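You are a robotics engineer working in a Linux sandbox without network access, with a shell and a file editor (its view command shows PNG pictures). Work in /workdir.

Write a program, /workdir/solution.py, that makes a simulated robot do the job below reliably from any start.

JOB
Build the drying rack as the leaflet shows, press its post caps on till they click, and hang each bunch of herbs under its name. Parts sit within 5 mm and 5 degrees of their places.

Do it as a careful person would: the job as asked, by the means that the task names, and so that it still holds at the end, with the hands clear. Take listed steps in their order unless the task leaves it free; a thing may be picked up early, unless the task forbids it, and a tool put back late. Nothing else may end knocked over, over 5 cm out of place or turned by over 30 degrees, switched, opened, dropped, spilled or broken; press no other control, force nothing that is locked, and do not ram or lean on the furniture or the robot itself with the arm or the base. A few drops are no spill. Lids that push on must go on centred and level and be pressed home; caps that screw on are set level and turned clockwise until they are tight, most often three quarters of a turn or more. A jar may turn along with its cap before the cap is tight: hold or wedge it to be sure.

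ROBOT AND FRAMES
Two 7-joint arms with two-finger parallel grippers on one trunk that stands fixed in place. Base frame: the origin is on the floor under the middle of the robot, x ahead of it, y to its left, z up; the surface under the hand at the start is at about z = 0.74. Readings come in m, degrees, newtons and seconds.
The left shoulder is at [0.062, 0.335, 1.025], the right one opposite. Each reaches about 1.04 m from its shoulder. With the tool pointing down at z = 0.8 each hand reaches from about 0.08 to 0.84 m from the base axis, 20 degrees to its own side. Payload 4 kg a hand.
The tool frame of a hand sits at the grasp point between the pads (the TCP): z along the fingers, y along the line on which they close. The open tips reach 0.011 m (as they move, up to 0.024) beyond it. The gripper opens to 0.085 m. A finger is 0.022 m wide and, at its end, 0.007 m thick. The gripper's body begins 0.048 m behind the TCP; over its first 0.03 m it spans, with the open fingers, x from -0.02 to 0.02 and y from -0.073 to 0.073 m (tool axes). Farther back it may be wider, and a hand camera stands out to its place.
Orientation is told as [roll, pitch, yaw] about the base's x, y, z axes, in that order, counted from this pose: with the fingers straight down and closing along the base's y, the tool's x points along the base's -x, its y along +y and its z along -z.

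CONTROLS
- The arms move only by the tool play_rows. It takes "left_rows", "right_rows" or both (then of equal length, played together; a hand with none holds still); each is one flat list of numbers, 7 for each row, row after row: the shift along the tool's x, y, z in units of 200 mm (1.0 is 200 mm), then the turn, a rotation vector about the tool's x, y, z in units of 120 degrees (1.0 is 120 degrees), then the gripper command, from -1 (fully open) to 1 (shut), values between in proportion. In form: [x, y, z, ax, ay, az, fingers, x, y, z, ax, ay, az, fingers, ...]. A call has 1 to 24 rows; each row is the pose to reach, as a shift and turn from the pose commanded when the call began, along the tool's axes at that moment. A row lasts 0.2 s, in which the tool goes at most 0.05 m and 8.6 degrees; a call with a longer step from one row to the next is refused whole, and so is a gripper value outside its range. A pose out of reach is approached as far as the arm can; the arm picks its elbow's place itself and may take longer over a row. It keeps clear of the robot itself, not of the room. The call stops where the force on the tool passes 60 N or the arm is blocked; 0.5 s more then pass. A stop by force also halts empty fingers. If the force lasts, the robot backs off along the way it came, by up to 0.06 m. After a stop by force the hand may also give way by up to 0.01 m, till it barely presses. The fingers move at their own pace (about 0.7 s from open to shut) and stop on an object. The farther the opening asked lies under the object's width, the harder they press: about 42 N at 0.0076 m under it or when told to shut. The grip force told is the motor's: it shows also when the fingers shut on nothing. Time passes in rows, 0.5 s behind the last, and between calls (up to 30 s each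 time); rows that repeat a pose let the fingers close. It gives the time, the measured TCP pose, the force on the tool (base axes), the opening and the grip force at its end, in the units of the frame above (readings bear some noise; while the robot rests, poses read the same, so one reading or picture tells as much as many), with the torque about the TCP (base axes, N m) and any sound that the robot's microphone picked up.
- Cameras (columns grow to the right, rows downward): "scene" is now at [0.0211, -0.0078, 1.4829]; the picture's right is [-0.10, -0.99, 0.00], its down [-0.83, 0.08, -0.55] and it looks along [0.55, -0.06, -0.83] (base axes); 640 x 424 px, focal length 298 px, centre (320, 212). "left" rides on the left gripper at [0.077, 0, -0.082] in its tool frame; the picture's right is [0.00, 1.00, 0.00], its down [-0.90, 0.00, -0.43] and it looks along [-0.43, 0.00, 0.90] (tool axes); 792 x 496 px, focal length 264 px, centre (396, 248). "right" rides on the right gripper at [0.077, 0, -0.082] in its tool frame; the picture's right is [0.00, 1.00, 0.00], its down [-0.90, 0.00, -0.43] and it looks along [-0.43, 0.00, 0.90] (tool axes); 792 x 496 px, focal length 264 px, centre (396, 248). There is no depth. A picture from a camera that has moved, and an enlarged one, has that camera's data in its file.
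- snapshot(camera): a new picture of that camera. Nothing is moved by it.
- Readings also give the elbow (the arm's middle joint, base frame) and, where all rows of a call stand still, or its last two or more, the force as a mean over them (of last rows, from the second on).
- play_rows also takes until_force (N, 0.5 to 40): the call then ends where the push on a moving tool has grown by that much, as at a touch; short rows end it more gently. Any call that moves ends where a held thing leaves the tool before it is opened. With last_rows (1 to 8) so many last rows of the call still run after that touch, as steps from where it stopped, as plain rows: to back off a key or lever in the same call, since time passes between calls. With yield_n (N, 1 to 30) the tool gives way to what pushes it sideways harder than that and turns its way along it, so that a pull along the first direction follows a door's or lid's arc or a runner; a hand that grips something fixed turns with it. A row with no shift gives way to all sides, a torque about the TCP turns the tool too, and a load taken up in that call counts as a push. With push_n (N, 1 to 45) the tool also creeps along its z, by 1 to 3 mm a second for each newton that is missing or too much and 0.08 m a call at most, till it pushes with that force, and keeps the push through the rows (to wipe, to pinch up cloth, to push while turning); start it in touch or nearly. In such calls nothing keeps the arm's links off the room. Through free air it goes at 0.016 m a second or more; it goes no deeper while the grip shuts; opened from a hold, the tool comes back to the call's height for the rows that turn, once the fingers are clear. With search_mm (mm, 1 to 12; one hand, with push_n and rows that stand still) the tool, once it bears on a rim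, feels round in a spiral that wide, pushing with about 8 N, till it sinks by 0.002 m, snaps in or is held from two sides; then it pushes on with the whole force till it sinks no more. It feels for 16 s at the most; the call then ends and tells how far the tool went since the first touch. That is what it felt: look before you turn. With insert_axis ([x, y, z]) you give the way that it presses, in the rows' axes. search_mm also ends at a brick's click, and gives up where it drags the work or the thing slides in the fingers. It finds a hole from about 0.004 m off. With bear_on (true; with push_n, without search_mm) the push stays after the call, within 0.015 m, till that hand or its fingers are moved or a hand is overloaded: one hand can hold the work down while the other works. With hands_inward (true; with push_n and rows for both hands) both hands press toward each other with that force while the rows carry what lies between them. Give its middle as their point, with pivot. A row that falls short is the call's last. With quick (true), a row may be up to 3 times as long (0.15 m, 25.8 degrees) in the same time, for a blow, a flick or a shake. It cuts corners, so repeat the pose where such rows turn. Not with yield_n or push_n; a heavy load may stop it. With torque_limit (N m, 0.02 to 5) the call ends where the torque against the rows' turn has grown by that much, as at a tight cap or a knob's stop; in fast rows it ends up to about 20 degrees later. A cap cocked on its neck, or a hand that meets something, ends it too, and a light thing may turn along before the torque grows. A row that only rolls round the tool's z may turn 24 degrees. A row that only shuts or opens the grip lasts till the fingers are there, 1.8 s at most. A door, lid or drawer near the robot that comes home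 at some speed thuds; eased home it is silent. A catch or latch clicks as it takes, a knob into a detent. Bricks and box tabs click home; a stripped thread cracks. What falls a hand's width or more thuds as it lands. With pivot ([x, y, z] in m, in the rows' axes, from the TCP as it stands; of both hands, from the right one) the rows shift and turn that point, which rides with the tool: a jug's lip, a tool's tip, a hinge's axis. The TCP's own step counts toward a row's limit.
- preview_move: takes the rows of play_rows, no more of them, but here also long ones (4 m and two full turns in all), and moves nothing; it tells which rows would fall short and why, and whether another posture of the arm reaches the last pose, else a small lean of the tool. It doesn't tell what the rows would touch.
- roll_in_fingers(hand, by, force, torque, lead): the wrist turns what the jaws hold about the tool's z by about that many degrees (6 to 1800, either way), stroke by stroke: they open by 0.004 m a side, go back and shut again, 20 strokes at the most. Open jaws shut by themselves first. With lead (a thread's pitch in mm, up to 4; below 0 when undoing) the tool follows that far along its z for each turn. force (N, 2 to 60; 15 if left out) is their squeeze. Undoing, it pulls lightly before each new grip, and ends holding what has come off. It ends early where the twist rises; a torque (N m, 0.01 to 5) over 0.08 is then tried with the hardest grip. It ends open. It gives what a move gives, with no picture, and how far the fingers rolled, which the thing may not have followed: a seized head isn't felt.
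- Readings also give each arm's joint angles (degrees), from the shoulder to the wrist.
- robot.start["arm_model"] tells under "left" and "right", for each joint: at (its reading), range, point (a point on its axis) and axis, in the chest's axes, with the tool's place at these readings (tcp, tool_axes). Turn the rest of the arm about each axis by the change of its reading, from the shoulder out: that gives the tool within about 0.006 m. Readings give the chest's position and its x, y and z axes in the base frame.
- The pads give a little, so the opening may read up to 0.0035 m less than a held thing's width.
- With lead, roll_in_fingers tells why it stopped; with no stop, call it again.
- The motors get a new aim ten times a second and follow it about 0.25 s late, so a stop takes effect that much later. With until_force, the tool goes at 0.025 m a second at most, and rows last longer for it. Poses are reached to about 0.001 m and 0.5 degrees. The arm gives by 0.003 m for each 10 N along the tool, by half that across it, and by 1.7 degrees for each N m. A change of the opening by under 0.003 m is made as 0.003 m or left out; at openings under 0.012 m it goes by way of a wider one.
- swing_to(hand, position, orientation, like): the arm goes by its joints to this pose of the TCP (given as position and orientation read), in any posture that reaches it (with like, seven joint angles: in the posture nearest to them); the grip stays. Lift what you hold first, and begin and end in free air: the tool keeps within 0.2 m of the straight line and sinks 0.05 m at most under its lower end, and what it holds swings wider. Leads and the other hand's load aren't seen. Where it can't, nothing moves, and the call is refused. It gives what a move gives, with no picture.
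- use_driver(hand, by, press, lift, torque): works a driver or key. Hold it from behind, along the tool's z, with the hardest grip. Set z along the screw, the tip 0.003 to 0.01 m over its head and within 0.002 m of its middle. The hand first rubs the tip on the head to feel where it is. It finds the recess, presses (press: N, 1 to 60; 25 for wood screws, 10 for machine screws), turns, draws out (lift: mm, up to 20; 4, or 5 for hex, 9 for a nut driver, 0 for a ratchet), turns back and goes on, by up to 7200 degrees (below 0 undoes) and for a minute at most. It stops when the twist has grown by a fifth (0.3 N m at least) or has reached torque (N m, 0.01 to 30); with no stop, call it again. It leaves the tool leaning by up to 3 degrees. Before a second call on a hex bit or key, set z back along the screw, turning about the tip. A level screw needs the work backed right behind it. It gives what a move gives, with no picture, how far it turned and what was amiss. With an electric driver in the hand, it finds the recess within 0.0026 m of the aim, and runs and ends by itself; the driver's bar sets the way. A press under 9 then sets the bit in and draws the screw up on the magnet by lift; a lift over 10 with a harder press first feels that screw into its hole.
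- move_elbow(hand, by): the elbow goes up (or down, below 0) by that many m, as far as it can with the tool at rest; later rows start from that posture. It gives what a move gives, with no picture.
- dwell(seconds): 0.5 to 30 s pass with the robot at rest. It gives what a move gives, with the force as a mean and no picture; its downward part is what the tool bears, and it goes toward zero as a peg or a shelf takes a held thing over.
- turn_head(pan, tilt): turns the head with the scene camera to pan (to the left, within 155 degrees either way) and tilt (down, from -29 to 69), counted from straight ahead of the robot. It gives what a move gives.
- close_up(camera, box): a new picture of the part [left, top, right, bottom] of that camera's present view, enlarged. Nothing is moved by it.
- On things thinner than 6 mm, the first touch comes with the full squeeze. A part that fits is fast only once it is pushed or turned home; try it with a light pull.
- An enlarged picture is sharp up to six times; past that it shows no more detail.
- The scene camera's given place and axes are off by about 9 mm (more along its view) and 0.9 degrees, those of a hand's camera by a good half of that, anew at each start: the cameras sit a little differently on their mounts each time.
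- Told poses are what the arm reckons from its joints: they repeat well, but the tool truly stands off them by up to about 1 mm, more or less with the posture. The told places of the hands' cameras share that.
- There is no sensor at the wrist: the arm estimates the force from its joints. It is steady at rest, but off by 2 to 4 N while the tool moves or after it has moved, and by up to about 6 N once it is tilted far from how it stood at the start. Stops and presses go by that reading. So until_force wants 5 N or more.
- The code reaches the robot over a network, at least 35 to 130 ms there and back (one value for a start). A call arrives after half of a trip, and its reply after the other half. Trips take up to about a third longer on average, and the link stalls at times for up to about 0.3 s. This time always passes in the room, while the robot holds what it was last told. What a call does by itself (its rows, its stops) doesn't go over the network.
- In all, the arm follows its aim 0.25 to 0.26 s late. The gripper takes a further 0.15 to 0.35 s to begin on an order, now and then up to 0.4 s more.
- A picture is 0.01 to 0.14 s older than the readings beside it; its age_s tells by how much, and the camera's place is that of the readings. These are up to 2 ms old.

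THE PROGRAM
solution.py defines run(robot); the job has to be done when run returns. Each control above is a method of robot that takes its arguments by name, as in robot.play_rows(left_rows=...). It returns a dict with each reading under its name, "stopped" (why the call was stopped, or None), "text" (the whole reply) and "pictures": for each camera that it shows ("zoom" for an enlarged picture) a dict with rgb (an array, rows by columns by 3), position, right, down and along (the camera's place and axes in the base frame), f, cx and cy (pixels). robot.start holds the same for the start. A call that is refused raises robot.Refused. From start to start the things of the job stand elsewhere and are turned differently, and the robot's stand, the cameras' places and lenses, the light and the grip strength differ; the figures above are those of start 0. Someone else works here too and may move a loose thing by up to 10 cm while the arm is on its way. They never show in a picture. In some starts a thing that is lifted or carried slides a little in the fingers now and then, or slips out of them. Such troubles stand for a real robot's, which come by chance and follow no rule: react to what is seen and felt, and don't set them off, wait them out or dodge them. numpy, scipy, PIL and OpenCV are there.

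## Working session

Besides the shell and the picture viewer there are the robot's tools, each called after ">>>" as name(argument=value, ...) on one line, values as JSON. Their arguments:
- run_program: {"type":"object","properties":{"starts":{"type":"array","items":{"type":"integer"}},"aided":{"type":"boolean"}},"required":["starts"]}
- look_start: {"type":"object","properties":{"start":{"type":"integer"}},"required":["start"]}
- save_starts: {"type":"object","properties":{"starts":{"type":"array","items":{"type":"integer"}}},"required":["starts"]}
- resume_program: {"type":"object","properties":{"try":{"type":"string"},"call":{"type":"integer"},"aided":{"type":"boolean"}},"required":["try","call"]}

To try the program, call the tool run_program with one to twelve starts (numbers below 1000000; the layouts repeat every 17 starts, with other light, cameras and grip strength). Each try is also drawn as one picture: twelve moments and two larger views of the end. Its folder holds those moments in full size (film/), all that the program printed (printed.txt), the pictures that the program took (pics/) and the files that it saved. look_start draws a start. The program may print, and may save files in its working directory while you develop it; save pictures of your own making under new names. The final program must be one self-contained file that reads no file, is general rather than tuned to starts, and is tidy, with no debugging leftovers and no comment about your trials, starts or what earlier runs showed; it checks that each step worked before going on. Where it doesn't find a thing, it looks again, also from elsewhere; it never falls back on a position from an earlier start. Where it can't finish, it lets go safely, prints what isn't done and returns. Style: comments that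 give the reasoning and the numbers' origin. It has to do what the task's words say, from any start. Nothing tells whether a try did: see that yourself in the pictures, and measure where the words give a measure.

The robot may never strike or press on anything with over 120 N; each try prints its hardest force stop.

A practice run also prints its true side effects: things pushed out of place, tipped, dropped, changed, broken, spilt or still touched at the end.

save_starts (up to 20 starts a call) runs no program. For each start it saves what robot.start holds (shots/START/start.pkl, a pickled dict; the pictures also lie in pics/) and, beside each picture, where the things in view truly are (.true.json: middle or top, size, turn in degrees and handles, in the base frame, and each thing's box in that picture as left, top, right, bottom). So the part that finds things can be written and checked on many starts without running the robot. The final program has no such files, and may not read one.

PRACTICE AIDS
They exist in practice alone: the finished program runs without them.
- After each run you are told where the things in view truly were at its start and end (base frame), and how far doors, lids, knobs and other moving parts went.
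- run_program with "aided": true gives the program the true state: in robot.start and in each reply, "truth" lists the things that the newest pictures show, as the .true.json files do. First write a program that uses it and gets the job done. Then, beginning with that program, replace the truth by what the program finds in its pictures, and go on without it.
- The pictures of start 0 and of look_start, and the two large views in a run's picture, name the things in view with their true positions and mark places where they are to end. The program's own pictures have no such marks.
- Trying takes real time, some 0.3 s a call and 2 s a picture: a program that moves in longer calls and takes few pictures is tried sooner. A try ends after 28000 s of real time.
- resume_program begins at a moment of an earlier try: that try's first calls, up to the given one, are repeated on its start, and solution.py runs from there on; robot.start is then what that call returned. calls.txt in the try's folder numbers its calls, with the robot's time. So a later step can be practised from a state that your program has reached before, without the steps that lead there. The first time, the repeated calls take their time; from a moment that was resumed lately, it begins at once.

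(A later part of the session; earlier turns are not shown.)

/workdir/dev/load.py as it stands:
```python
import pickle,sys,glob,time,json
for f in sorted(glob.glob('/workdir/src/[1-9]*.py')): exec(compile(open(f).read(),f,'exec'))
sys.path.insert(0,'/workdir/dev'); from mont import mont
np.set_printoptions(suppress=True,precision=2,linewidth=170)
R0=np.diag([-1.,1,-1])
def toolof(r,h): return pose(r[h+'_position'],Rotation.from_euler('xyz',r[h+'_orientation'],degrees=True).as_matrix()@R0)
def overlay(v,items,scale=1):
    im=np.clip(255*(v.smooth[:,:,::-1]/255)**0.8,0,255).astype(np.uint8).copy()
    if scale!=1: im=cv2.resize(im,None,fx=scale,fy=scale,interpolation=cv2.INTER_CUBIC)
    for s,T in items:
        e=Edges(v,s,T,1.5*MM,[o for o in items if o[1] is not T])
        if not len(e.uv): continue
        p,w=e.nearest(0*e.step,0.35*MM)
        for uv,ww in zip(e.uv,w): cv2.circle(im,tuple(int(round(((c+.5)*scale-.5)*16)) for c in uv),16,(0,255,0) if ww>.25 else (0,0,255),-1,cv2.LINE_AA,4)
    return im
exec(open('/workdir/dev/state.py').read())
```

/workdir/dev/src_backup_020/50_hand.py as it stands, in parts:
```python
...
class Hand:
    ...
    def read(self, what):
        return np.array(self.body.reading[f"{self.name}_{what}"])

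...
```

```bash
cd /workdir && cat src/35_find.py src/45_clear.py src/25_parts.py
```

```text
# ---------------------------------------------------------------- finding parts on the table

TABLE = 0.74   # the height that the task gives; the survey refines it
LIKELY = 0.47  # parts in plain view score 0.6 to 0.95, and look-alikes under 0.45


def tones(view):
    """The picture as brightness, warmth (red over blue) and green, in logarithms and relative
    to the table, which cancels the light's strength and cast. The table's colour is the
    commonest one that a camera first sees at table height ahead of the robot."""
    if not hasattr(view, "tones"):
        r, g, b = np.log(view.smooth + 14).transpose(2, 0, 1)
        colour = np.dstack([(r + g + b) / 3, r - b, g - (r + b) / 2])
        if view.camera.table is None:
            points = Plan((0.4, -0.5), (0.9, 0.5), 0.01).points(TABLE)
            sample = view.at(colour, view.project(points[view.shows(points)])[0])
            alike = cdist(sample[::10, 1:], sample[:, 1:]) < 0.06
            view.camera.table = np.median(sample[alike[alike.sum(1).argmax()]], axis=0)
        sample = colour[::3, ::3].reshape(-1, 3)
        sample = sample[sample[:, 0] > np.log(55)]  # the black fingers have no colour to speak of
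        table = sample[np.abs(sample[:, 1:] - view.camera.table[1:]).max(1) < 0.06]
        view.tones = colour - (np.median(table, axis=0) if len(table) > 1000 else view.camera.table)
        # Shade moves the table's colour by up to 0.1; the palest flowers lie 0.3 from it.
        view.things = np.clip((np.hypot(view.tones[..., 1], 1.6 * view.tones[..., 2]) - 0.11) / 0.12, 0, 1)
        view.wood = np.clip((view.tones[..., 1] - 0.25) / 0.2, 0, 1)  # wood is 0.6 to 0.8 warmer
    return view.tones


def colours(views, points, shapes=(), of="tones"):
    """The tones (or the share of things other than bare table) at points, averaged over the
    views that show them; NaN where none does."""
    total, count = 0.0, np.zeros(len(points))
    for view in views:
        tones(view)
        seen = view.shows(points)
        for shape, T in shapes:
            seen[seen] = ~hidden(shape.boxes, apply(inv(T), points[seen]), apply(inv(T), view.eye))
        weight = seen / np.sum((points - view.eye) ** 2, axis=1) ** 2  # near views are the sharper
        values = view.at(getattr(view, of), view.project(points)[0]).reshape(len(points), -1)
        total, count = total + weight[:, None] * values, count + weight
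    return total / np.where(count > 0, count, np.nan)[:, None]


def average(values, otherwise):
    values = values[np.isfinite(values).all(1)]
    return values.mean(0) if len(values) >= 3 else np.full(values.shape[1], otherwise)


class Plan:
    """A grid over the table, seen from above: rows along x, columns along y."""

    def __init__(self, lo, hi, cell):
        self.lo, self.cell = np.array(lo[:2], float), cell
        self.shape = tuple(np.ceil((np.array(hi[:2]) - self.lo) / cell).astype(int) + 1)

    def point(self, index, z=0.0):
        index = np.asarray(index, float)
        return np.concatenate([self.lo + index * self.cell, np.full(index.shape[:-1] + (1,), z)], axis=-1)

    def points(self, z):
        return self.point(np.indices(self.shape).reshape(2, -1).T, z)

    def index(self, points):
        return (np.asarray(points)[..., :2] - self.lo) / self.cell

    def footprint(self, boxes, T, margin=0.0):
        mask = np.zeros(self.shape, np.uint8)
        for lo, hi in boxes:
            corners = apply(T, list(itertools.product(*zip(lo - margin, hi + margin))))
            hull = cv2.convexHull(np.rint(16 * self.index(corners)[:, ::-1]).astype(np.int32))
            cv2.fillConvexPoly(mask, hull, 1, cv2.LINE_8, 4)
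        return mask > 0

    def outline(self, kind, T, margin=0.0):
        return binary_fill_holes(self.footprint(kind.bulk, T, margin))


def hull(mask):
    outline = cv2.convexHull(np.argwhere(mask)[:, ::-1].astype(np.int32))
    return cv2.fillConvexPoly(np.zeros(mask.shape, np.uint8), outline, 1) > 0


def centred(kind, cell):
    """A grid about the origin that holds a part at any turn."""
    half = np.ceil((kind.length / 2 * 1.1 + 0.02) / cell) * cell
    return Plan((-half, -half), (half - cell / 2, half - cell / 2), cell)


def template(kind, T, cell):
    """A part's plan at T as weights: the part sums to 1, a band of table round it to -1."""
    plan = centred(kind, cell)
    inside = plan.footprint(kind.shape.boxes, T, -cell / 3)
    filled = binary_fill_holes(plan.footprint(kind.bulk if kind is not BUNCH else kind.shape.boxes, T))
    gap = distance_transform_edt(~filled) * cell
    band = (gap > 3 * MM) & (gap < 11 * MM)
    return (inside / inside.sum() - band / band.sum()).astype(np.float32)


def candidates(kind, rest, plan, things, level, count):
    """The poses at which a part's plan best matches the map of things, which is NaN off the table."""
    off, things = binary_dilation(np.isnan(things), iterations=3), np.nan_to_num(things, nan=1.0)
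    step = 3 if kind.length > 0.2 else 10
    best, yaws = np.full(plan.shape, -1.0, np.float32), np.zeros(plan.shape)
    for yaw in range(0, 360, step):
        score = cv2.filter2D(things, -1, template(kind, turn(Z, yaw) @ rest, plan.cell), borderType=cv2.BORDER_REPLICATE)
        yaws[score > best] = yaw
        best = np.maximum(best, score)
    found, best[off] = [], -1
    while len(found) < count and best.max() > 0.35:
        index = np.unravel_index(best.argmax(), best.shape)
        found.append(pose(plan.point(index, level)) @ turn(Z, yaws[index]))
        best[plan.outline(kind, found[-1] @ rest, 8 * MM)] = -1
        best[index] = -1
    return found


def lying(kind, T, mm, degrees, height=0.7):
    """The guess for a part that lies on the table. A bunch has no flat face to lie level on."""
    height, tilt = (2.0, 3.0) if kind is BUNCH else (height, 0.15)
    return Guess(kind.shape, T, spread((mm, mm, height), (tilt, tilt, degrees)), pose(apply(T, kind.middle)))


def likeness(kind, T, views, others=()):
    """How well the pictures show this part lying at T, from 0 to 1: it must cover its place
    in its own tone, with bare table about it."""
    rng = np.random.default_rng(0)
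    boxes = kind.shape.boxes
    sizes = np.cbrt(np.prod(boxes[:, 1] - boxes[:, 0], axis=1))  # so that pegs and tenons have a say
    picked = boxes[rng.choice(len(boxes), 300, p=sizes / sizes.sum())]
    inner = apply(T, picked[:, 0] + rng.uniform(0.15, 0.85, (300, 3)) * (picked[:, 1] - picked[:, 0]))
    corners = apply(T, kind.corners)
    plan = Plan(corners.min(0) - 0.012, corners.max(0) + 0.012, 2 * MM)
    gap = distance_transform_edt(~plan.outline(kind, T)) * plan.cell
    band = plan.point(np.argwhere((gap > 3 * MM) & (gap < 8 * MM)), corners[:, 2].min())
    cover = colours(views, inner, others, "things")
    if np.isfinite(cover).mean() < 0.25:
        return 0.0
    about = colours(views, band, list(others) + [(kind.shape, T)], "things" if kind is BUNCH else "wood")
    bare = 1 - average(about, 1.0)[0]
    light, warmth, green = np.nanmedian(colours(views, inner, others), axis=0)
    # Walnut is 0.3 to 0.9 darker than the table, the pale wood about as bright. Glare may pale either.
    amiss = {"dark": sum((light > -0.1, warmth < 0.35, green > 0.03)), "light": sum((light < -0.3, warmth < 0.35)),
             "herb": 9 * (stems(T, views) < 0.06)}[kind.tone]
    return average(cover, 0.0)[0] * bare * 0.75 ** amiss


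def patch(T, x, y, z):
    """Points that fill a box (ranges in mm) of a part at T."""
    return apply(T, np.array(list(itertools.product(*(np.linspace(*r, 6) for r in (x, y, z))))) * MM)


def stems(T, views):
    """How green a bunch at T is between its twine and its flowers."""
    return average(colours(views, patch(T, (-3, 3), (-3, 3), (-60, -42))), 0.0)[2]


def flowers(T, views):
    return average(colours(views, patch(T, (-9, 9), (-4, 4), (-100, -78))), 0.0)


def labels(T, views):
    return np.array([average(colours(views, patch(T, peg_x(i) + np.array([-15, 15]), (-6, 6), (RAIL_HEIGHT,) * 2)), 0.0)
                     for i in range(6)])


def settle(kind, T, views, others, mm, degrees):
    """A score from 0 to 1 for a part lying near T, and its fitted guess."""
    guess = lying(kind, T, mm, degrees)
    fit([guess], views, others)
    return likeness(kind, guess.T, views, others) * (0.5 + 0.5 * guess.share), guess


def spot(kind, rests, views, plan, things, level, others, count):
    """The poses of up to count parts of a kind, the likeliest first. things is the map of what
    is still unexplained, and others are the (shape, pose) of the parts already known."""
    found = []
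    for rest in rests:
        for place in candidates(kind, rest, plan, things, level, count + 2):
            # Plans hardly tell a post's foot from its top, or a cap's mouth from its dome.
            yaws = {POST: (0, 180), RAIL: (0, 180), CAP: range(0, 360, 45)}.get(kind, (0,))
            degrees = 1.5 if kind.length > 0.2 else 15 if kind is CAP else 5
            tries = [settle(kind, place @ turn(Z, yaw) @ rest, views, others, 3.0, degrees) for yaw in yaws]
            found.append(max(tries, key=lambda t: t[0]))
    note(kind.name, np.array(sorted((f[0] for f in found), reverse=True)))  # dev
    distinct = []
    for score, guess in sorted(found, key=lambda t: -t[0]):
        middle = apply(guess.T, kind.middle)
        if score > LIKELY and all(np.linalg.norm(apply(U, kind.middle) - middle) > 0.02 for U in distinct):
            distinct.append(guess.T)
    return distinct[:count]


def reconcile(views, points):
    """For each hand's camera, the turn about its TCP that makes the views agree best on where
    among these points things lie. It is rough, but unlike edges it has no false rests."""
    cameras = list(dict.fromkeys(v.camera for v in views))
    seen = np.array([v.shows(points, 10) for v in views])
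    blurred = [cv2.GaussianBlur(v.things, (0, 0), 2.5) for v in views]

    def turns(x):
        return {c: inv(c.on_tool) @ twist(np.r_[0, 0, 0, r]) @ c.on_tool for c, r in zip(cameras, x.reshape(-1, 3))}

    def mismatch(x):
        maps = np.array([v.at(b, v.project(points, v.T @ turns(x)[v.camera])[0]) for v, b in zip(views, blurred)])
        return (maps - (maps * seen).sum(0) / np.maximum(seen.sum(0), 1))[seen]

    x, step = np.zeros(3 * len(cameras)), np.radians(0.2)
    for _ in range(8):
        J = np.array([mismatch(x + e) - mismatch(x - e) for e in step * np.eye(len(x))]).T / (2 * step)
        x -= np.linalg.lstsq(J, mismatch(x), rcond=None)[0]
    return turns(x)


def calibrate_on_pads(camera, views):
    """The shift of a hand's camera that lays the open pads where it sees them. Its place is told to
    about 3 mm across its view and 6 mm along it."""
    views = [copy.copy(view) for view in views if view.camera is camera]
    for view in views:
        view.T, view.blocked = camera.on_tool, unblocked
    shape, origin = pad_shape(camera.hand.width), np.eye(4)
    shifts = itertools.product((-5, 0, 5), (-5, 0, 5), (-14, -7, 0, 7, 14))
    tries = [Guess(shape, pose(camera.on_tool[:3, :3] @ s * MM), spread(2.5, 0), origin) for s in shifts]
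    for pads in tries:
        fit([pads], views)
    pads = Guess(shape, max(tries, key=lambda guess: guess.score).T, spread(1, 0), origin)
    fit([pads], views)
    note("pads", pads.share, pads.shown, pads.T[:3, 3] / MM)  # dev
    return inv(camera.on_tool) @ inv(pads.T) @ camera.on_tool


# ---------------------------------------------------------------- keeping clear

def hand_balls(opening):
    """A gripper with its camera and wrist as balls (x, y, z, radius) in the tool frame."""
    y, z = opening / 2 / MM, tip_reach(opening) / MM
    balls = [(0, 0, -92, 42), (0, 0, -130, 47), (0, 0, -175, 50), (0, 0, -220, 50), (0, 0, -265, 52),
             (77, 0, -90, 24), (50, 0, -112, 26), (-45, 0, -100, 22)]
    for s in (-1, 1):
        balls += [(x, s * (y + 3.8), z - back, 3.8) for x in (-7.2, 0, 7.2) for back in (3.8, 13, 22, 31)]
        balls += [(x, s * (y + 9.7), z - back, 3.8) for x in (-3.5, 3.5) for back in (8.5, 17, 26, 34)]
        balls += [(0, s * (y + 14), z - 47, 14), (60, s * 25, -155, 33), (0, s * 22, -68, 22)]
        balls += [(x, s * (0.6 * y + 34), -62, 15) for x in (-6, 6)]
    return np.array(balls) * MM


def placed(balls, poses):
    """Balls given in a frame, for each of that frame's poses."""
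    poses = np.reshape(poses, (-1, 4, 4))
    centres = balls[:, :3] @ poses[:, :3, :3].transpose(0, 2, 1) + poses[:, None, :3, 3]
    return np.concatenate([centres, np.broadcast_to(balls[:, 3:], centres.shape[:2] + (1,))], axis=2)


def behind(balls, points, eye):
    """Which points the balls hide from eye."""
    far, near = np.linalg.norm(points - eye, axis=1), np.linalg.norm(balls[:, :3] - eye, axis=1)
    cone = np.sqrt(np.maximum(0, 1 - (balls[:, 3] / near) ** 2)).astype(np.float32)
    cosines = unit(points - eye).astype(np.float32) @ unit(balls[:, :3] - eye).T.astype(np.float32)
    return ((cosines > cone) & (far[:, None] > near)).any(1)


class Obstacles:
    """What a hand must keep clear of: things as (boxes, pose), and balls."""

    FAR = 0.04  # wider gaps are not told apart

    def __init__(self, things, balls):
        boxes = [(apply(T, box.mean(0)), T[:3, :3], np.ptp(box, axis=0) / 2, 0) for some, T in things for box in some]
        boxes += [(ball[:3], np.eye(3), np.zeros(3), ball[3]) for ball in balls]
        self.centres, self.axes, self.halves, self.radii = map(np.array, zip(*boxes))
        self.sizes = np.linalg.norm(self.halves, axis=1) + self.radii

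    def gap(self, balls):
        """The least gap for each set of balls (sets, balls, 4)."""
        flat = balls.reshape(-1, 4)
        b, o = np.nonzero(cdist(flat[:, :3], self.centres) < flat[:, 3:] + self.sizes + self.FAR)
        local = np.einsum("ni,nij->nj", flat[b, :3] - self.centres[o], self.axes[o])
        gaps = np.linalg.norm(np.maximum(np.abs(local) - self.halves[o], 0), axis=1) - flat[b, 3] - self.radii[o]
        least = np.full(len(balls), self.FAR)
        np.minimum.at(least, b // balls.shape[1], gaps)
        return least


# The sizes are in mm, measured on the parts in close pictures. The rack's frame is the base's:
# x along it, y to the back, z up from its underside. The lettered side is its front.
POST_X = 135           # sockets, screen ears and rail holes from the middle
SOCKET_TOP = 34
SOCKET_FLOOR = 4
POST_SHOULDER = 241    # from the post's foot, as are the next two
POST_TIP = 270
KEY_HOLES = (52, 94)   # middles of the 9 x 13 holes for the 8 x 12 keys
RAIL_HEIGHT = 18
PEG_PITCH = 39
PEG_TIP = 49           # from the rail's middle line; the knob is its last 6 mm
LOOP = 13.5            # from the middle of a bunch's diamond loop to its corners


def base_shape():
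    s = Shape()
    s.box((-160, -55, 0), (160, 55, 18.5))
    for x in (-POST_X, POST_X):
        s.collar(x, 44, 20.8, 18.5, SOCKET_TOP, without=[(2, 0)])
    return s.done()


def post_shape():
    """Its foot is at the origin and its key holes run along y."""
    s = Shape()
    s.box((-10, -10, 0), (10, 10, POST_SHOULDER))
    s.rod((0, 0, POST_SHOULDER), (0, 0, POST_TIP - 3), 6)
    s.rod((0, 0, POST_TIP - 3), (0, 0, POST_TIP), 6, 3.5)
    s.ring((0, 0, POST_TIP), X, Y, 3.5, 8)
    s.solid((-4.5, -4.5, POST_SHOULDER), (4.5, 4.5, POST_TIP))
    for z, side in itertools.product(KEY_HOLES, (-1, 1)):
        s.mouth((0, 10 * side, z), 4.5 * X, 6.4 * Z, side * Y)
    return s.done()


def screen_shape():
    s = Shape()
    s.box_edges((-113, -45, 0), (113, 45, 16))
    s.mouth((0, 0, 16), 105 * X, 37 * Y, Z)
    for side in (-1, 1):
        s.solid((-113, 45 * side, 0), (113, 37 * side, 16))
        s.solid((114 * side, -45, 0), (105 * side, 45, 16))
        s.collar(POST_X * side, 42, 22.5, 0, 16, without=[(0, int(side < 0))])
        s.mouth((POST_X * side, 0, 0), 11.25 * X, 11.25 * Y, -Z)
    return s.done()


def peg_x(index):
    return (index - 2.5) * PEG_PITCH


def rail_shape():
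    """Its pegs point to the front, each under a 37 x 17 label."""
    s = Shape()
    s.box((-152, -12, 0), (152, 12, RAIL_HEIGHT))
    for side, z in itertools.product((-1, 1), (0, RAIL_HEIGHT)):
        s.ring((POST_X * side, 0, z), X, Y, 6.5)
    for x in map(peg_x, range(6)):
        s.rod((x, -12, 9), (x, 6 - PEG_TIP, 9), 2.9)
        s.rod((x, 6 - PEG_TIP, 9), (x, 3.5 - PEG_TIP, 9), 3, 4.8)
        s.rod((x, 2.5 - PEG_TIP, 9), (x, -PEG_TIP, 9), 4.8, 2.8)
        s.solid((x - 2.2, -12, 6.8), (x + 2.2, -PEG_TIP, 11.2))
        corners = np.array([(-1, -1, 0), (1, -1, 0), (1, 1, 0), (-1, 1, 0)]) * (18.5, 8.5, 0) + (x, 0, RAIL_HEIGHT)
        for i in range(4):
            s.line(corners[i - 1], corners[i])
    return s.done()


def key_shape():
    """Its shaft runs along y from the origin, where the head begins. The tip tapers sideways only."""
    s = Shape()
    s.box((-10, -29, -6), (10, 0, 6))
    s.box((-4, 0, -6), (4, 37, 6), without=[(1, 0), (1, 1)])
    s.solid((-1.6, 37, -6), (1.6, 42, 6))
    for a in (-1, 1):
        s.line((-1.6, 42, 6 * a), (1.6, 42, 6 * a), Y, a * Z)
        s.line((1.6 * a, 42, -6), (1.6 * a, 42, 6))
        for b in (-1, 1):
            s.line((4 * a, 37, 6 * b), (1.6 * a, 42, 6 * b), a * X, b * Z)
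    return s.done()


def cap_shape():
    """Its mouth is at the origin and its dome at +z."""
    s = Shape()
    profile = ((0, 11), (15, 11), (19, 10.3), (23, 8.4), (26, 5.5))
    for (z0, r0), (z1, r1) in zip(profile, profile[1:]):
        s.rod((0, 0, z0), (0, 0, z1), r0, r1)
    s.ring((0, 0, 0), X, Y, 10.8)
    s.ring((0, 0, 0), X, Y, 6.3, 12)
    s.solid((-9.8, -4.5, 0), (9.8, 4.5, 19))
    s.solid((-4.5, -9.8, 0), (4.5, 9.8, 19))
    s.solid((-7.6, -7.6, 0), (7.6, 7.6, 20))
    s.solid((-4, -4, 0), (4, 4, 27))
    return s.done()


def bunch_shape():
    """The middle of its loop is the origin; it hangs along -z, and a peg passes along y."""
    s = Shape()
    corners = LOOP * np.array([X, Z, -X, -Z])
    for i in range(4):
        s.rod(corners[i - 1], corners[i], 1.1)
    s.rod((0, 0, -36), (0, 0, -19), 6.2)      # the twine
    s.rod((0, 0, -19), (0, 0, -13.5), 4.5)    # the stems' ends
    s.solid((-4.3, -4.3, -50), (4.3, 4.3, -14))
    s.solid((-8, -7, -70), (8, 7, -50))
    s.solid((-13, -11, -104), (13, 11, -70))
    return s.done()


def pad_shape(opening):
    """What a hand's own camera sees of its 22 x 37.5 pads, in the tool frame: the dark inner
    faces and the pale strips beside them."""
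    s = Shape()
    y, z = opening / 2 / MM, tip_reach(opening) / MM
    for side in (-1, 1):
        s.line((-11, side * y, z - 3), (-11, side * y, z - 37))
        s.line((-8, side * y, z), (8, side * y, z))
        for out in (1.1, 6.3):
            s.line((11, side * (y + out), z - 3), (11, side * (y + out), z - 37))
        s.line((11, side * (y + 1.5), z - 37.5), (11, side * (y + 6), z - 37.5))
    return s.done()


class Kind:
    """A kind of part: its shape, how many the kit has, its outer bulk (boxes, mm), its tone
    and the ways it can lie on the table, the usual one first."""

    def __init__(self, name, shape, count, bulk, tone, lies):
        self.name, self.shape, self.count, self.tone = name, shape, count, tone
        self.bulk = np.sort(np.array(bulk, float), axis=1) * MM
        self.corners = np.array([c for lo, hi in self.bulk for c in itertools.product(*zip(lo, hi))])
        self.middle = (self.corners.min(0) + self.corners.max(0)) / 2
        self.length = np.ptp(self.corners, axis=0).max()
        self.balls = self.filled()
        self.rests = [shift(z=-apply(R, self.corners - self.middle)[:, 2].min()) @ R @ pose(-self.middle) for R in lies]

    def filled(self):
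        """The bulk filled with balls (x, y, z, radius), for keeping it clear while it is carried."""
        balls = []
        for lo, hi in self.bulk:
            radius = max((hi - lo).min() / 2, 6 * MM)
            steps = [np.linspace(a + radius, b - radius, int((b - a) / radius / 2.5) + 1) if b - a > 2.6 * radius
                     else [(a + b) / 2] for a, b in zip(lo, hi)]
            balls += [(*c, 1.3 * radius) for c in itertools.product(*steps)]
        return np.array(balls)


FLAT = np.eye(4)
BASE = Kind("base", base_shape(), 1, [[(-160, -55, 0), (160, 55, 18.5)], [(-157, -22, 18), (-113, 22, 34)],
                                      [(113, -22, 18), (157, 22, 34)]], "dark", [FLAT])
POST = Kind("post", post_shape(), 2, [[(-10, -10, 0), (10, 10, 241)], [(-6, -6, 241), (6, 6, 270)]], "light",
            [turn(Y, 90), turn(X, 90)])
SCREEN = Kind("screen", screen_shape(), 2,
              [[(-113, -45, 0), (113, -37, 16)], [(-113, 37, 0), (113, 45, 16)], [(-113, -45, 0), (-105, 45, 16)],
               [(105, -45, 0), (113, 45, 16)], [(-156, -21, 0), (-113, 21, 16)], [(113, -21, 0), (156, 21, 16)]],
              "light", [FLAT])
RAIL = Kind("rail", rail_shape(), 1, [[(-152, -12, 0), (152, 12, 18)]]
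            + [[(peg_x(i) - 4, -PEG_TIP, 5), (peg_x(i) + 4, -12, 13)] for i in range(6)], "light", [FLAT])
KEY = Kind("key", key_shape(), 4, [[(-10, -29, -6), (10, 0, 6)], [(-4, 0, -6), (4, 42, 6)]], "dark", [FLAT])
CAP = Kind("cap", cap_shape(), 2, [[(-11, -11, 0), (11, 11, 20)], [(-7, -7, 20), (7, 7, 28)]], "dark", [turn(X, 90)])
BUNCH = Kind("bunch", bunch_shape(), 6, [[(-15, -12, -108), (15, 12, -68)], [(-9, -8, -68), (9, 8, -48)],
                                         [(-6, -6, -48), (6, 6, -14)], [(-14, -1, -14), (14, 1, 15)]], "herb", [turn(X, 90)])
KINDS = (SCREEN, BASE, RAIL, POST, BUNCH, KEY, CAP)  # large first: their outlines hold look-alikes of the small
```

```bash
cd /workdir && . dev/f.sh; f 020_start22 590 612 400; sed -n '595,612p' runs/020_start22/calls.txt | cut -c1-420; cat dev/f.sh; cat src/40_kin.py
```

```text
[592 1051s] confirm cap 0.58 0.15 46 [-1.62 -0.05 2.98 -0. -1.91 -0. ]
[592 1051s] fill the right cap left 5.44 [0.5 0.53 0.75]
[592 1051s] swing left 2 [36.3 48. 54.3 111.5 -14. 30. -68.2] to [26.75 43.7 19.41 116.62 57.88 38.35 -143.34] 0.3
[597 1059s] confirm cap 0.74 0.48 46 [-0.33 -0.47 5.45 0. 2.66 0. ]
[600 1066s] took cap 22.1 21.4 [0.2 -1.4 2.6]
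[601 1066s] confirm cap 0.65 0.3 43 [-0.46 -0.09 -1.06 -0. 3.41 0. ]
[602 1068s] swing left 3 [22.3 46.1 23.5 114.5 57.8 34.4 -139.6] to [52.06 26.29 25.9 83.76 -30.55 29.78 -149.03] 0.07
[603 1071s] REPLY stopped (left hand): the held thing left the tool; the commanded pose is now the measured one | stopped (left hand): the held thing left the tool; the commanded pose is now the measured one
[604 1075s] REPLY heard: pop
[605 1076s] TROUBLE the cap slipped out of the left hand
[607 1086s] TROUBLE the right arm fell short of its way (None)
[608 1087s] TROUBLE the right arm fell short of its way (None)
[610 1088s] cap [0.55 0.42 0.3 ]
[610 1088s] TROUBLE no hand can get at the right cap
[610 1088s] TROUBLE no hand can get at the right cap
595 1057.9 s play_rows
596 1059.2 s play_rows
597 1059.4 s close_up
598 1061.3 s play_rows
599 1063.9 s play_rows
600 1065.9 s play_rows
601 1066.0 s close_up
602 1068.1 s play_rows
603 1071.0 s swing_to
604 1075.1 s swing_to
605 1076.3 s play_rows
606 1081.2 s play_rows
607 1086.0 s play_rows
608 1087.3 s play_rows
609 1088.4 s play_rows
610 1088.6 s snapshot
f () 
{ 
    awk -v a=$2 -v b=$3 '{n=substr($1,2)+0} n>=a && n<=b' runs/$1/notes.txt | grep -vE ' rows |CHECKPOINT' | sed -E 's/ +/ /g; s/\[ /[/g' | cut -c1-${4:-150}
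}
# ---------------------------------------------------------------- kinematics

class Chain:
    """One arm's joints, from robot.start["arm_model"]. Joint angles are in degrees, and all
    methods work on many postures at once."""

    def __init__(self, model, chest):
        self.rest = np.array(model["at"])
        self.low, self.high = np.array(model["range"]).T
        self.points = apply(chest, model["point"])
        self.axes = unit(np.array(model["axis"]) @ chest[:3, :3].T)
        self.tool = chest @ pose(model["tcp"], Rotation.from_matrix(np.array(model["tool_axes"]).T).as_matrix())
        self.cross = np.array([np.cross(np.eye(3), a) for a in self.axes])
        self.shoulder, self.wrist = self.points[1], apply(inv(self.tool), self.points[5])
        self.span = np.linalg.norm(np.diff(self.points[[1, 3, 5]], axis=0), axis=1).sum()

    def forward(self, q):
        """Tool poses, and each joint's point and axis."""
        q = np.radians(np.atleast_2d(q) - self.rest)
        R, t = np.tile(np.eye(3), (len(q), 1, 1)), np.zeros((len(q), 3))
        points, axes = np.zeros((2, len(q), 7, 3))
        for j, K in enumerate(self.cross):
            points[:, j], axes[:, j] = R @ self.points[j] + t, R @ self.axes[j]
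            R = R @ (np.eye(3) + np.sin(q[:, j, None, None]) * K + (1 - np.cos(q[:, j, None, None])) * (K @ K))
            t = points[:, j] - R @ self.points[j]
        T = np.tile(np.eye(4), (len(q), 1, 1))
        T[:, :3, :3], T[:, :3, 3] = R @ self.tool[:3, :3], R @ self.tool[:3, 3] + t
        return T, points, axes

    def solve(self, targets, q, steps=12):
        """Damped least squares from the postures q. Returns postures, and which of them arrive."""
        q = np.array(np.atleast_2d(q), float)
        targets = np.broadcast_to(targets, (len(q), 4, 4))
        lever = np.r_[1, 1, 1, 0.3, 0.3, 0.3]  # a turn counts at the hand's length
        for step in range(steps + 1):
            T, points, axes = self.forward(q)
            spin = Rotation.from_matrix(targets[:, :3, :3] @ T[:, :3, :3].transpose(0, 2, 1)).as_rotvec()
            error = np.hstack([targets[:, :3, 3] - T[:, :3, 3], spin]) * lever
            size = np.linalg.norm(error, axis=1)
            if step == steps or size.max() < 0.2 * MM:
                return q, size < 1 * MM
            J = np.concatenate([np.cross(axes, T[:, None, :3, 3] - points), axes], axis=2) * lever
            damping = (1e-4 + 0.1 * size ** 2)[:, None, None] * np.eye(6)
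            q += np.degrees(J @ np.linalg.solve(J.transpose(0, 2, 1) @ J + damping, error[..., None]))[..., 0]

    def strain(self, q):
        """How awkward postures are: near a joint's stop, arm stretched, wrist straight, or elbow
        low or turned in. Infinite within 4 degrees of a stop or 15 of a straight elbow."""
        q = np.atleast_2d(q)
        room = np.minimum(q - self.low, self.high - q)
        elbow = self.forward(q)[1][:, 3]
        cost = np.sum(np.maximum(0, 1 - room / (30, 30, 30, 20, 30, 25, 25)) ** 2, axis=1) * 3
        cost += np.maximum(0, 1 - q[:, 3] / 45) ** 2 * 6 + np.maximum(0, 1 - np.abs(q[:, 5]) / 25) ** 2
        cost += ((self.shoulder[2] + 0.42 - elbow[:, 2]) / 0.35) ** 2 + (q[:, 2] / 130) ** 2
        cost += (np.maximum(0, 0.2 - elbow[:, 1] * np.sign(self.shoulder[1])) / 0.2) ** 2
        return np.where((room.min(1) > 4) & (q[:, 3] > 15), cost, np.inf)

    def stretch(self, poses):
        """The share of the arm's length that the furthest of these poses takes."""
        return np.linalg.norm(np.array([apply(T, self.wrist) for T in poses]) - self.shoulder, axis=1).max() / self.span

    def postures(self, target):
        """Different postures that reach a pose, the easiest first."""
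        limits = (-70, 10, -60, 40, -150, -100, -170), (70, 80, 60, 120, 150, 100, 170)
        q, arrived = self.solve(target, np.random.default_rng(0).uniform(*limits, (60, 7)), 20)
        q = wrap(q)
        cost = np.where(arrived, self.strain(q), np.inf)
        kept = []
        for i in np.argsort(cost)[:np.isfinite(cost).sum()]:
            if all(np.abs(q[i] - k).max() > 12 for k in kept):
                kept.append(q[i])
        return np.array(kept).reshape(-1, 7)

    def trace(self, q, poses):
        """The postures (steps, starts, 7) through which the arm follows poses from each start q,
        and the greatest strain on each way. The arm moves its joints as little as it can."""
        steps, fine = [np.atleast_2d(q)], True
        for T in poses:
            q, arrived = self.solve(T, steps[-1], 5)
            fine &= arrived & (np.abs(q - steps[-1]).max(1) < 25)
            steps.append(q)
        steps = np.array(steps[1:])
        return steps, np.where(fine, self.strain(steps.reshape(-1, 7)).reshape(len(steps), -1).max(0), np.inf)


def stride(A, B, step, degrees):
    """How many steps of this length and turn lie between two poses."""
    distance, angle = apart(A, B)
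    return max(distance / step, angle / degrees)


def straight(poses, step=0.03, degrees=6):
    """Poses close together along the straight moves from each of these to the next."""
    filled = [poses[0]]
    for A, B in zip(poses, poses[1:]):
        count = int(stride(A, B, step, degrees)) + 1
        filled += [between(A, B, (i + 1) / count) for i in range(count)]
    return filled


def paced(poses, step, degrees):
    """Rows along poses, none longer than these steps, speeding up and slowing down over two
    rows. Each list is for one call, and repeats its last row so that the arm settles."""
    way = np.cumsum([0] + [stride(A, B, step, degrees) + 1e-9 for A, B in zip(poses, poses[1:])])
    calls = int(way[-1] / 20) + 1
    for part in range(calls):
        length = way[-1] / calls
        count = int(np.ceil(length)) + (2 if length > 2 else 1 if length > 0.3 else 0)
        speeds = np.minimum(np.minimum(np.arange(count) + 1, count - np.arange(count)), 3)
        marks = np.interp(length * (part + np.cumsum(speeds) / speeds.sum()), way, np.arange(len(poses)))
        index = np.minimum(marks.astype(int), len(poses) - 2)
        rows = [between(poses[i], poses[i + 1], mark - i) for i, mark in zip(index, marks)]
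        yield rows + rows[-1:]
```

```bash
cd /workdir && head -c 5000 runs/020_start33/printed.txt; ls runs/020_start33 | head -40; cat dev/replay.py; cat dev/state.py; cat dev/t_way.py
```

```text
real 145 cpu 71 calls 15 {'t': 40.9, 'pics': 6, 'base': 0, 'troubles': 9}
calls.txt
film
film.png
log.pkl
notes.txt
pics
printed.txt
solution.py
state_0.pkl
state_15.pkl
exec(open('/workdir/dev/load.py').read())
import os
def note(*a): print(*[round(float(x),2) if isinstance(x,(float,np.floating)) else x for x in a],flush=True)
class End(Exception): pass
def load_run(d):
    start,L=pickle.load(open(d+'/log.pkl','rb'))
    for k,p in start['pictures'].items(): p['rgb']=cv2.imread(f'{d}/pics/000_{k}.png')[:,:,::-1]
    files=[f for f in sorted(glob.glob(d+'/pics/*.png'),key=lambda f:(int(f.split('/')[-1].split('_')[0]),f)) if '/000_' not in f]; i=0
    for n,kw,r in L:
        for p in r.get('pictures',{}).values(): p['file']=files[i]; i+=1
    return start,L
class Replay:
    class Refused(Exception): pass
    def __init__(s,d): s.start,s.L=load_run(d); s.i=0
    def __getattr__(s,name):
        def f(**kw):
            if s.i>=len(s.L): raise End('log ends')
            n,k,r=s.L[s.i]; s.i+=1
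            if n!=name: raise End(f'call {s.i}: {name} but log has {n}')
            if 'refused' in r: raise s.Refused(r['refused'])
            r=dict(r); r['pictures']={a:dict(p,rgb=cv2.imread(p['file'])[:,:,::-1]) for a,p in r['pictures'].items()}
            return r
        return f
def all_views(d):
    """every picture of a run as a View, with the body's state at that moment"""
    R=Replay(d); body=Body(R); out=[]
    for n,kw,r in R.L:
        if 'refused' in r: R.i+=1; continue
        if n in('snapshot','close_up'):
            cam=body.scene if kw['camera']=='scene' else body.hands[kw['camera']=='right'].camera
            rep=body.call(n); p=list(rep['pictures'].values())[0]
            if cam.hand: cam.hand.tool=camera_pose(p)@inv(cam.told)
            v=View(cam,p,np.eye(4),cam.blocked()); v.tool=cam.hand.tool if cam.hand else None; v.width=cam.hand.width if cam.hand else None; v.call=R.i; out.append(v)
        else: body.call(n)
    return body,out
def pictures_of(d):
    """call number -> picture (with rgb), also for resumed runs"""
    start,L=pickle.load(open(d+'/log.pkl','rb'))
    files=sorted(glob.glob(d+'/pics/*.png'),key=lambda f:(int(f.split('/')[-1].split('_')[0]),f)); n=sum(len(r.get('pictures',{})) for _,_,r in L); files=files[len(files)-n:]
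    base=min(int(f.split('_')[-1][:-4]) for f in glob.glob(d+'/state_*.pkl')) if not os.path.exists(d+'/pics/000_scene.png') else 0
    pics={}; i=0
    for k,(n,kw,r) in enumerate(L):
        for p in r.get('pictures',{}).values():
            p['file']=files[i]; p['camera']=kw.get('camera'); pics[k+base+1]=p; i+=1
    return pics
def view_of(b,p):
    p['rgb']=cv2.imread(p['file'])[:,:,::-1]
    cam=b.body.scene if p['camera']=='scene' else b.hands[p['camera']=='right'].camera
    v=View(cam,p,cam.mount); v.tool=camera_pose(p)@inv(cam.told); return v
import pickle as _pk, io as _io, types as _ty, os as _os
def _get(name): return globals()[name]
def _none(): return None
class _P(_pk.Pickler):
    def persistent_id(s,o):
        if isinstance(o,Kind): return ('g',o.name.upper())
        if isinstance(o,type) and globals().get(o.__name__) is o and o.__module__==Kind.__module__: return ('g',o.__name__)
        if isinstance(o,_ty.FunctionType) and o.__module__==Kind.__module__: return ('n',)
        if type(o).__name__ in('_Proxy','Replay'): return ('r',)
class _U(_pk.Unpickler):
    def persistent_load(s,p): return globals()[p[1]] if p[0]=='g' else s.robot if p[0]=='r' else None
def dump_state(b,f):
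    for c in [b.body.scene]+[h.camera for h in b.hands]: c.first.smooth=None
    b.body.reading={k:v for k,v in b.body.reading.items() if k!='pictures'}
    _P(open(f,'wb')).dump(b)
def load_state(f,robot=None):
    u=_U(open(f,'rb')); u.robot=robot; b=u.load()
    new=leaflet()
    if not hasattr(b,'rack'): b.rack=Rack(b.bench); del b.seats
    b.body.sound=''; vars(b).setdefault('surveyed',True); vars(b).setdefault('roomy',None)
    for p in b.bench.parts:
        if p.seat: p.seat=[s for s in new if s.name==p.seat.name][0]
        for k,v in vars(Part(p.kind,p.T)).items(): vars(p).setdefault(k,v)
    for o,fresh in ((b.bench,Bench(b.body)),(b.rack,Rack(b.bench))):
        for k,v in vars(fresh).items(): vars(o).setdefault(k,v)
    b.rack.seats=new
    for h in b.hands:
        if not hasattr(h,'parks'):
            h.parks=[shift(x,y*h.side,z)@turn(Z,180+yaw*h.side)@DOWN for x,y,z,yaw in ((0.32,0.52,1.08,45),(0.1,0.72,1.12,80))]
            h.parked=Obstacles([],np.concatenate([h.limbs(h.chain.postures(h.parks[1])[0])],axis=1)[0])
    return b
exec(open('/workdir/dev/replay.py').read())
B=load_state(sys.argv[1]); b=B.bench
hand=[h for h in B.hands if h.load][0]; seat=B.rack.open_seats()[0]
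print(seat.name,hand.name,hand.tool[:3,3],hand.q,'other',hand.other.tool[:3,3])
fs=[Fitting(B.rack,hand,seat,t) for t in seat.turns]; print([f.ease() for f in fs]); f=min(fs,key=Fitting.ease)
poses=f.course(); obs=b.obstacles(arm=hand.other)
goals,strains=hand.ways(poses,obs); print(goals,strains)
for g in goals[np.argsort(strains+np.linalg.norm(goals-hand.q,axis=1)/150)][:10]:
    t=time.time(); r=hand.route(g,obs,0.012); print(g,obs.gap(hand.balls(np.array([hand.q,g])))/MM,None if r is None else len(r),round(time.time()-t,1))
print(poses[0][:3,3],poses[0][:3,2])
self=hand; goal=goals[0]; obstacles=obs
ends = np.array([self.q, goal])
mixed = ends[0] + np.array([0, 0, 0.3, 0.5, 0.7, 1, 1])[:, None] * (ends[1] - ends[0])
for q, T in zip(mixed[1:-1], self.chain.forward(mixed[1:-1])[0]):
    tg=[shift(-back, out * self.side, up) @ T for back, out, up in itertools.product((0, 0.1, 0.2), (0, 0.15), (0, 0.07, 0.15, 0.25, 0.35))]
    v,arr=self.chain.solve(np.array(tg),[q]*len(tg))
    ok=arr&np.isfinite(self.chain.strain(v)); ok2=ok&(obs.gap(self.balls(v))>0.03)
    print(T[:3,3],T[:3,2],arr.sum(),ok.sum(),ok2.sum())
    for e in (0,1):
        print(e,[round(obs.gap(self.balls(joint_path(np.array([ends[e],x])))).min()/MM) for x in v[ok2]])
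```

```bash
cd /workdir && cat > dev/t_sw.py <<'EOF'
exec(open('/workdir/dev/replay.py').read())
d=sys.argv[1]; a,b=int(sys.argv[2]),int(sys.argv[3])
start,L=pickle.load(open(d+'/log.pkl','rb'))
for i in range(a,b+1):
    n,kw,r=L[i-1]
    print(i,n,{k:(np.round(v,3) if not isinstance(v,str) and len(np.ravel(v))<10 else (v if isinstance(v,str) else len(v)//7)) for k,v in kw.items()})
    if 'time' in r:
        for h in ('left','right'):
            print('    ',h,r[h+'_position'],r[h+'_orientation'],r[h+'_joint angles'],r[h+'_width'],r[h+'_wrist_force'])
        print('    ',r['time'],r['stopped'],r.get('heard'))
EOF
python3 dev/t_sw.py runs/020_start22 601 609; ls runs/020_start22/film runs/020_start22/state_*; tail -30 runs/020_start22/printed.txt | cut -c1-300
```

```text
601 close_up {'camera': 'left', 'box': array([267, 197, 530, 362])}
602 play_rows {'left_rows': 7}
     left [0.4983, 0.5032, 0.8158] [-0.5, 45.3, -98.6] [22.3, 46.1, 23.5, 114.5, 57.8, 34.4, -139.6] 0.0221 [-0.5, -0.9, 1.6]
     right [0.3201, -0.5202, 1.08] [0.1, 0.0, 135.1] [-32.8, 1.6, 3.7, 98.6, 0.0, 79.7, -8.5] 0.0848 [1.1, 0.3, 0.7]
     1068.1 None None
603 swing_to {'hand': 'left', 'position': array([0.53, 0.26, 1.09]), 'orientation': array([ 23.61, -15.82, -58.65]), 'like': array([  39.45,    3.88,   30.33,  101.73,    3.15,   47.1 , -135.91])}
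     left [0.5262, 0.4551, 0.8799] [7.8, 31.9, -83.4] [15.3, 34.2, 14.9, 104.4, 35.4, 45.1, -123.5] 0.0135 [0.1, -1.4, 3.5]
     right [0.3199, -0.5204, 1.08] [0.1, 0.0, 135.1] [-32.8, 1.6, 3.7, 98.6, 0.0, 79.7, -8.5] 0.0848 [0.3, 0.2, 1.1]
     1071.0 stopped (left hand): the held thing left the tool; the commanded pose is now the measured one None
604 swing_to {'hand': 'left', 'position': array([ 0.62, -0.08,  1.09]), 'orientation': array([  5.05, -44.72, -45.28]), 'like': array([  52.06,   26.29,   25.91,   83.76,  -30.55,   29.78, -149.03])}
     left [0.6219, -0.0824, 1.0878] [5.0, -44.6, -45.2] [51.4, 26.2, 25.0, 83.4, -29.5, 30.0, -149.8] 0.0139 [0.1, 3.3, -2.7]
     right [0.3201, -0.52, 1.0801] [0.1, 0.0, 135.1] [-32.8, 1.6, 3.7, 98.6, 0.0, 79.7, -8.5] 0.0848 [-1.2, 0.4, 1.7]
     1075.1 None pop
605 play_rows {'left_rows': 2}
     left [0.6221, -0.0832, 1.0879] [4.8, -44.7, -44.9] [51.6, 26.3, 25.2, 83.5, -29.5, 29.8, -150.2] 0.0145 [1.4, 4.5, -2.5]
     right [0.3201, -0.5201, 1.0801] [0.1, 0.1, 135.1] [-32.8, 1.6, 3.7, 98.6, 0.0, 79.7, -8.5] 0.0848 [-1.4, 0.4, 1.8]
     1076.3 None None
606 play_rows {'left_rows': 20}
     left [0.3224, 0.5209, 1.0775] [0.1, 0.1, -135.1] [4.1, 1.3, 42.0, 99.7, -1.0, 79.2, -6.8] 0.0135 [0.0, -0.7, -0.2]
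     right [0.3201, -0.5201, 1.0801] [0.1, 0.0, 135.1] [-32.8, 1.6, 3.7, 98.6, 0.0, 79.7, -8.5] 0.0848 [-0.8, 1.7, 1.8]
     1081.2 None None
607 play_rows {'right_rows': 20}
     left [0.3219, 0.5209, 1.077] [0.1, 0.1, -135.1] [4.1, 1.3, 42.0, 99.8, -1.0, 79.1, -6.8] 0.0135 [-1.0, -0.4, 0.2]
     right [0.6343, -0.1583, 0.9727] [1.8, 15.4, -90.8] [-4.9, 42.5, -29.0, 64.6, 5.3, 70.2, 71.2] 0.0855 [-2.6, -8.6, 13.5]
     1086.0 None None
608 play_rows {'right_rows': 3}
     left [0.3217, 0.5209, 1.0772] [0.1, 0.1, -135.1] [4.1, 1.3, 42.0, 99.8, -1.0, 79.1, -6.8] 0.0135 [-1.0, -0.5, 0.3]
     right [0.6334, -0.1563, 0.9726] [1.5, 15.4, -90.7] [-4.6, 42.8, -29.0, 64.1, 5.3, 70.8, 71.1] 0.0855 [-3.1, -15.5, 24.6]
     1087.3 None None
609 play_rows {'right_rows': 2}
     left [0.3215, 0.5208, 1.0773] [0.1, 0.2, -135.1] [4.1, 1.3, 42.0, 99.8, -1.0, 79.1, -6.8] 0.0135 [-1.0, -0.6, 0.2]
     right [0.6326, -0.1553, 0.9722] [1.3, 15.3, -90.2] [-4.4, 43.0, -29.1, 63.7, 5.5, 71.3, 71.4] 0.0855 [-2.0, -20.0, 35.3]
     1088.4 None None
runs/020_start22/state_0.pkl
runs/020_start22/state_105.pkl
runs/020_start22/state_128.pkl
runs/020_start22/state_140.pkl
runs/020_start22/state_166.pkl
runs/020_start22/state_175.pkl
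runs/020_start22/state_196.pkl
runs/020_start22/state_206.pkl
runs/020_start22/state_249.pkl
runs/020_start22/state_260.pkl
runs/020_start22/state_281.pkl
runs/020_start22/state_291.pkl
runs/020_start22/state_318.pkl
runs/020_start22/state_328.pkl
runs/020_start22/state_373.pkl
runs/020_start22/state_383.pkl
runs/020_start22/state_426.pkl
runs/020_start22/state_436.pkl
runs/020_start22/state_451.pkl
runs/020_start22/state_512.pkl
runs/020_start22/state_520.pkl
runs/020_start22/state_530.pkl
runs/020_start22/state_555.pkl
runs/020_start22/state_564.pkl
runs/020_start22/state_576.pkl
runs/020_start22/state_585.pkl
runs/020_start22/state_592.pkl
runs/020_start22/state_602.pkl
runs/020_start22/state_605.pkl
runs/020_start22/state_607.pkl
runs/020_start22/state_608.pkl
runs/020_start22/state_610.pkl
runs/020_start22/state_64.pkl
runs/020_start22/state_71.pkl
runs/020_start22/state_95.pkl

runs/020_start22/film:
00_0s.png
01_48s.png
02_87s.png
03_118s.png
04_174s.png
05_247s.png
06_350s.png
07_489s.png
08_679s.png
09_799s.png
10_933s.png
11_1089s.png
real 2075 cpu 228 calls 610 {'t': 1088.4, 'pics': 218, 'base': 0, 'troubles': 9}
```

```bash
cd /workdir && cat runs/020_start33/notes.txt | cut -c1-200 | head -60
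```

```text
[0 0s] CHECKPOINT 0
[2 1s] rows right 2 to [  41.84   20.96   59.91   85.71  -18.15   83.75 -161.61] strain 0.87 0.41
[4 3s] rows left 2 to [ -1.54  17.87 -19.83  81.79   6.05  81.37 161.67] strain 0.68 0.16
[6 6s] rows right 2 to [20.72 13.92 20.33 93.91 -5.32 48.07  0.69] strain 0.03 0.01
[9 14s] rows left 2 to [ 26.82  16.01  12.83  90.66   3.73  49.58 -17.03] strain 0.01 0.01
[12 21s] pads 0.99 108 [ 3.08 -0.26  1.24]
[12 21s] pads 0.97 108 [ 1.47  4.29 -4.74]
[12 21s] rough right [-3.95  0.18  4.59  0.5  -0.18  0.04]
[12 21s] rough left [ 0.41  3.88  0.05  0.3  -0.03  0.16]
[12 21s] camera right [-4.67  0.66  4.99  0.6   0.05  0.04] [0.71 0.68 0.65]
[12 21s] camera left [ 0.57  3.58 -0.45  0.28 -0.06  0.18] [0.71 0.68 0.65]
[12 21s] screen [0.66 0.56 0.23 0.18]
[12 21s] base [0.85 0.48 0.11]
[12 21s] rail [0.78 0.78 0.19]
[12 21s] post [0.67 0.64 0.41 0.26]
[12 21s] bunch [0.72 0.72 0.71 0.71 0.68 0.61 0.03 0.03]
[12 21s] key [0.85 0.83 0.79 0.72 0.2  0.19]
[12 21s] cap [0.99 0.79 0.39 0.29]
[12 21s] camera right [-5.43  0.86  5.05  0.66  0.09  0.06] [0.64 0.69 0.72 0.74 0.73 0.55]
[12 21s] camera left [ 0.41  3.4  -0.59  0.26 -0.03  0.1 ] [0.64 0.69 0.72 0.74 0.73 0.55]
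[12 21s] rows right 2 to [-0.22  0.96 37.25 99.47 -0.59 79.77 -7.43] strain 0.08 0.06
[13 38s] rows left 2 to [ -4.59  61.28 -23.49  74.07 -44.95  22.49  15.96] strain 0.42 0.35
[15 41s] lettering 1.02
[15 41s] path 25 [ 0.63 -0.03] -96.37 ['screen', 'rail']
[15 41s] TROUBLE there is no place to lay the screen aside
[15 41s] CHECKPOINT 0
[15 41s] path 25 [ 0.63 -0.03] -96.37 ['screen', 'rail']
[15 41s] TROUBLE there is no place to lay the screen aside
[15 41s] CHECKPOINT 0
[15 41s] path 25 [ 0.63 -0.03] -96.37 ['screen', 'rail']
[15 41s] TROUBLE there is no place to lay the screen aside
[15 41s] CHECKPOINT 0
[15 41s] path 25 [ 0.63 -0.03] -96.37 ['screen', 'rail']
[15 41s] TROUBLE there is no place to lay the screen aside
[15 41s] CHECKPOINT 0
[15 41s] path 25 [ 0.63 -0.03] -96.37 ['screen', 'rail']
[15 41s] TROUBLE there is no place to lay the screen aside
[15 41s] CHECKPOINT 0
[15 41s] path 25 [ 0.63 -0.03] -96.37 ['screen', 'rail']
[15 41s] TROUBLE there is no place to lay the screen aside
[15 41s] CHECKPOINT 0
[15 41s] path 25 [ 0.63 -0.03] -96.37 ['screen', 'rail']
[15 41s] TROUBLE there is no place to lay the screen aside
[15 41s] CHECKPOINT 0
[15 41s] path 25 [ 0.63 -0.03] -96.37 ['screen', 'rail']
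[15 41s] TROUBLE there is no place to lay the screen aside
[15 41s] CHECKPOINT 0
[15 41s] path 25 [ 0.63 -0.03] -96.37 ['screen', 'rail']
[15 41s] TROUBLE there is no place to lay the screen aside
```

View /workdir/runs/020_start33/film/00_0s.png

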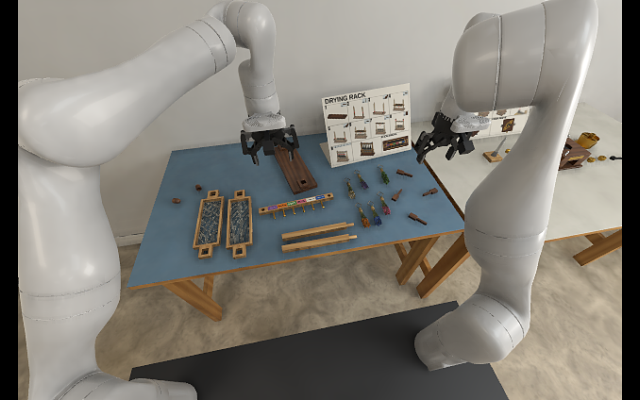

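```bash
cd /workdir && ls dev; cat dev/ed.py; cat dev/build.py
```

```text
ba.pkl
ba.py
ba2.py
ba3.py
build.py
e1.py
e2.py
e3.py
ed.py
f.sh
load.py
mini.py
models0.py
mont.py
n.sh
names.py
o.sh
old_fit.py
old_shape.py
ortho.py
pad.py
pic.py
replay.py
s1.pkl
s10.pkl
s12.pkl
s13.pkl
s7.pkl
s9.pkl
show.py
src_backup_013
src_backup_016
src_backup_020
state.py
stats.py
t_c.py
t_cap.py
t_e.py
t_e2.py
t_e3.py
t_elbow.py
t_h.py
t_holds.py
t_k.py
t_k2.py
t_k3.py
t_key.py
t_kin.py
t_l.py
t_lab.py
t_p2.py
t_pad.py
t_pad2.py
t_pad3.py
t_park.py
t_plan.py
t_st.py
t_sv.py
t_sw.py
t_w.py
t_way.py
tail.py
truth.py
x_survey.py
def sub(f,a,b):
    f='/workdir/src/'+f
    s=open(f).read(); assert s.count(a)==1,(f,a,s.count(a)); open(f,'w').write(s.replace(a,b))
def cut(f,a,b,new):
    f='/workdir/src/'+f; s=open(f).read(); assert s.count(a)==1,(a,s.count(a)); i=s.index(a); j=s.index(b,i) if b else len(s); open(f,'w').write(s[:i]+new+s[j:])
"""build.py clean | dev [stop=N] [resume=runs/X/state_N.pkl] [extra.py]"""
import sys,glob,re,os
src=''.join(open(f).read() for f in sorted(glob.glob('/workdir/src/[0-9]*.py')))
if sys.argv[1]=='clean':
    src=''.join(l for l in src.splitlines(True) if not l.rstrip().endswith('# dev')).rstrip()+'\n'
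    assert 'note(' not in src and 'checkpoint' not in src
else:
    cfg={}
    for f in sys.argv[2:]:
        if f.startswith('stop='): cfg['stop']=int(f[5:])
        elif f.startswith('troubles='): cfg['troubles']=int(f[9:])
        elif f.startswith('resume='): cfg['resume']=os.path.abspath(f[7:]); assert os.path.exists(cfg['resume'])
        else: src+='\n\n'+open(f).read()
    src+=f'\n\n_CFG={cfg}\n'+open('/workdir/dev/state.py').read()+open('/workdir/dev/tail.py').read()
compile(src,'solution.py','exec')
open('/workdir/solution.py','w').write(src); print(len(src.splitlines()),'lines')
```

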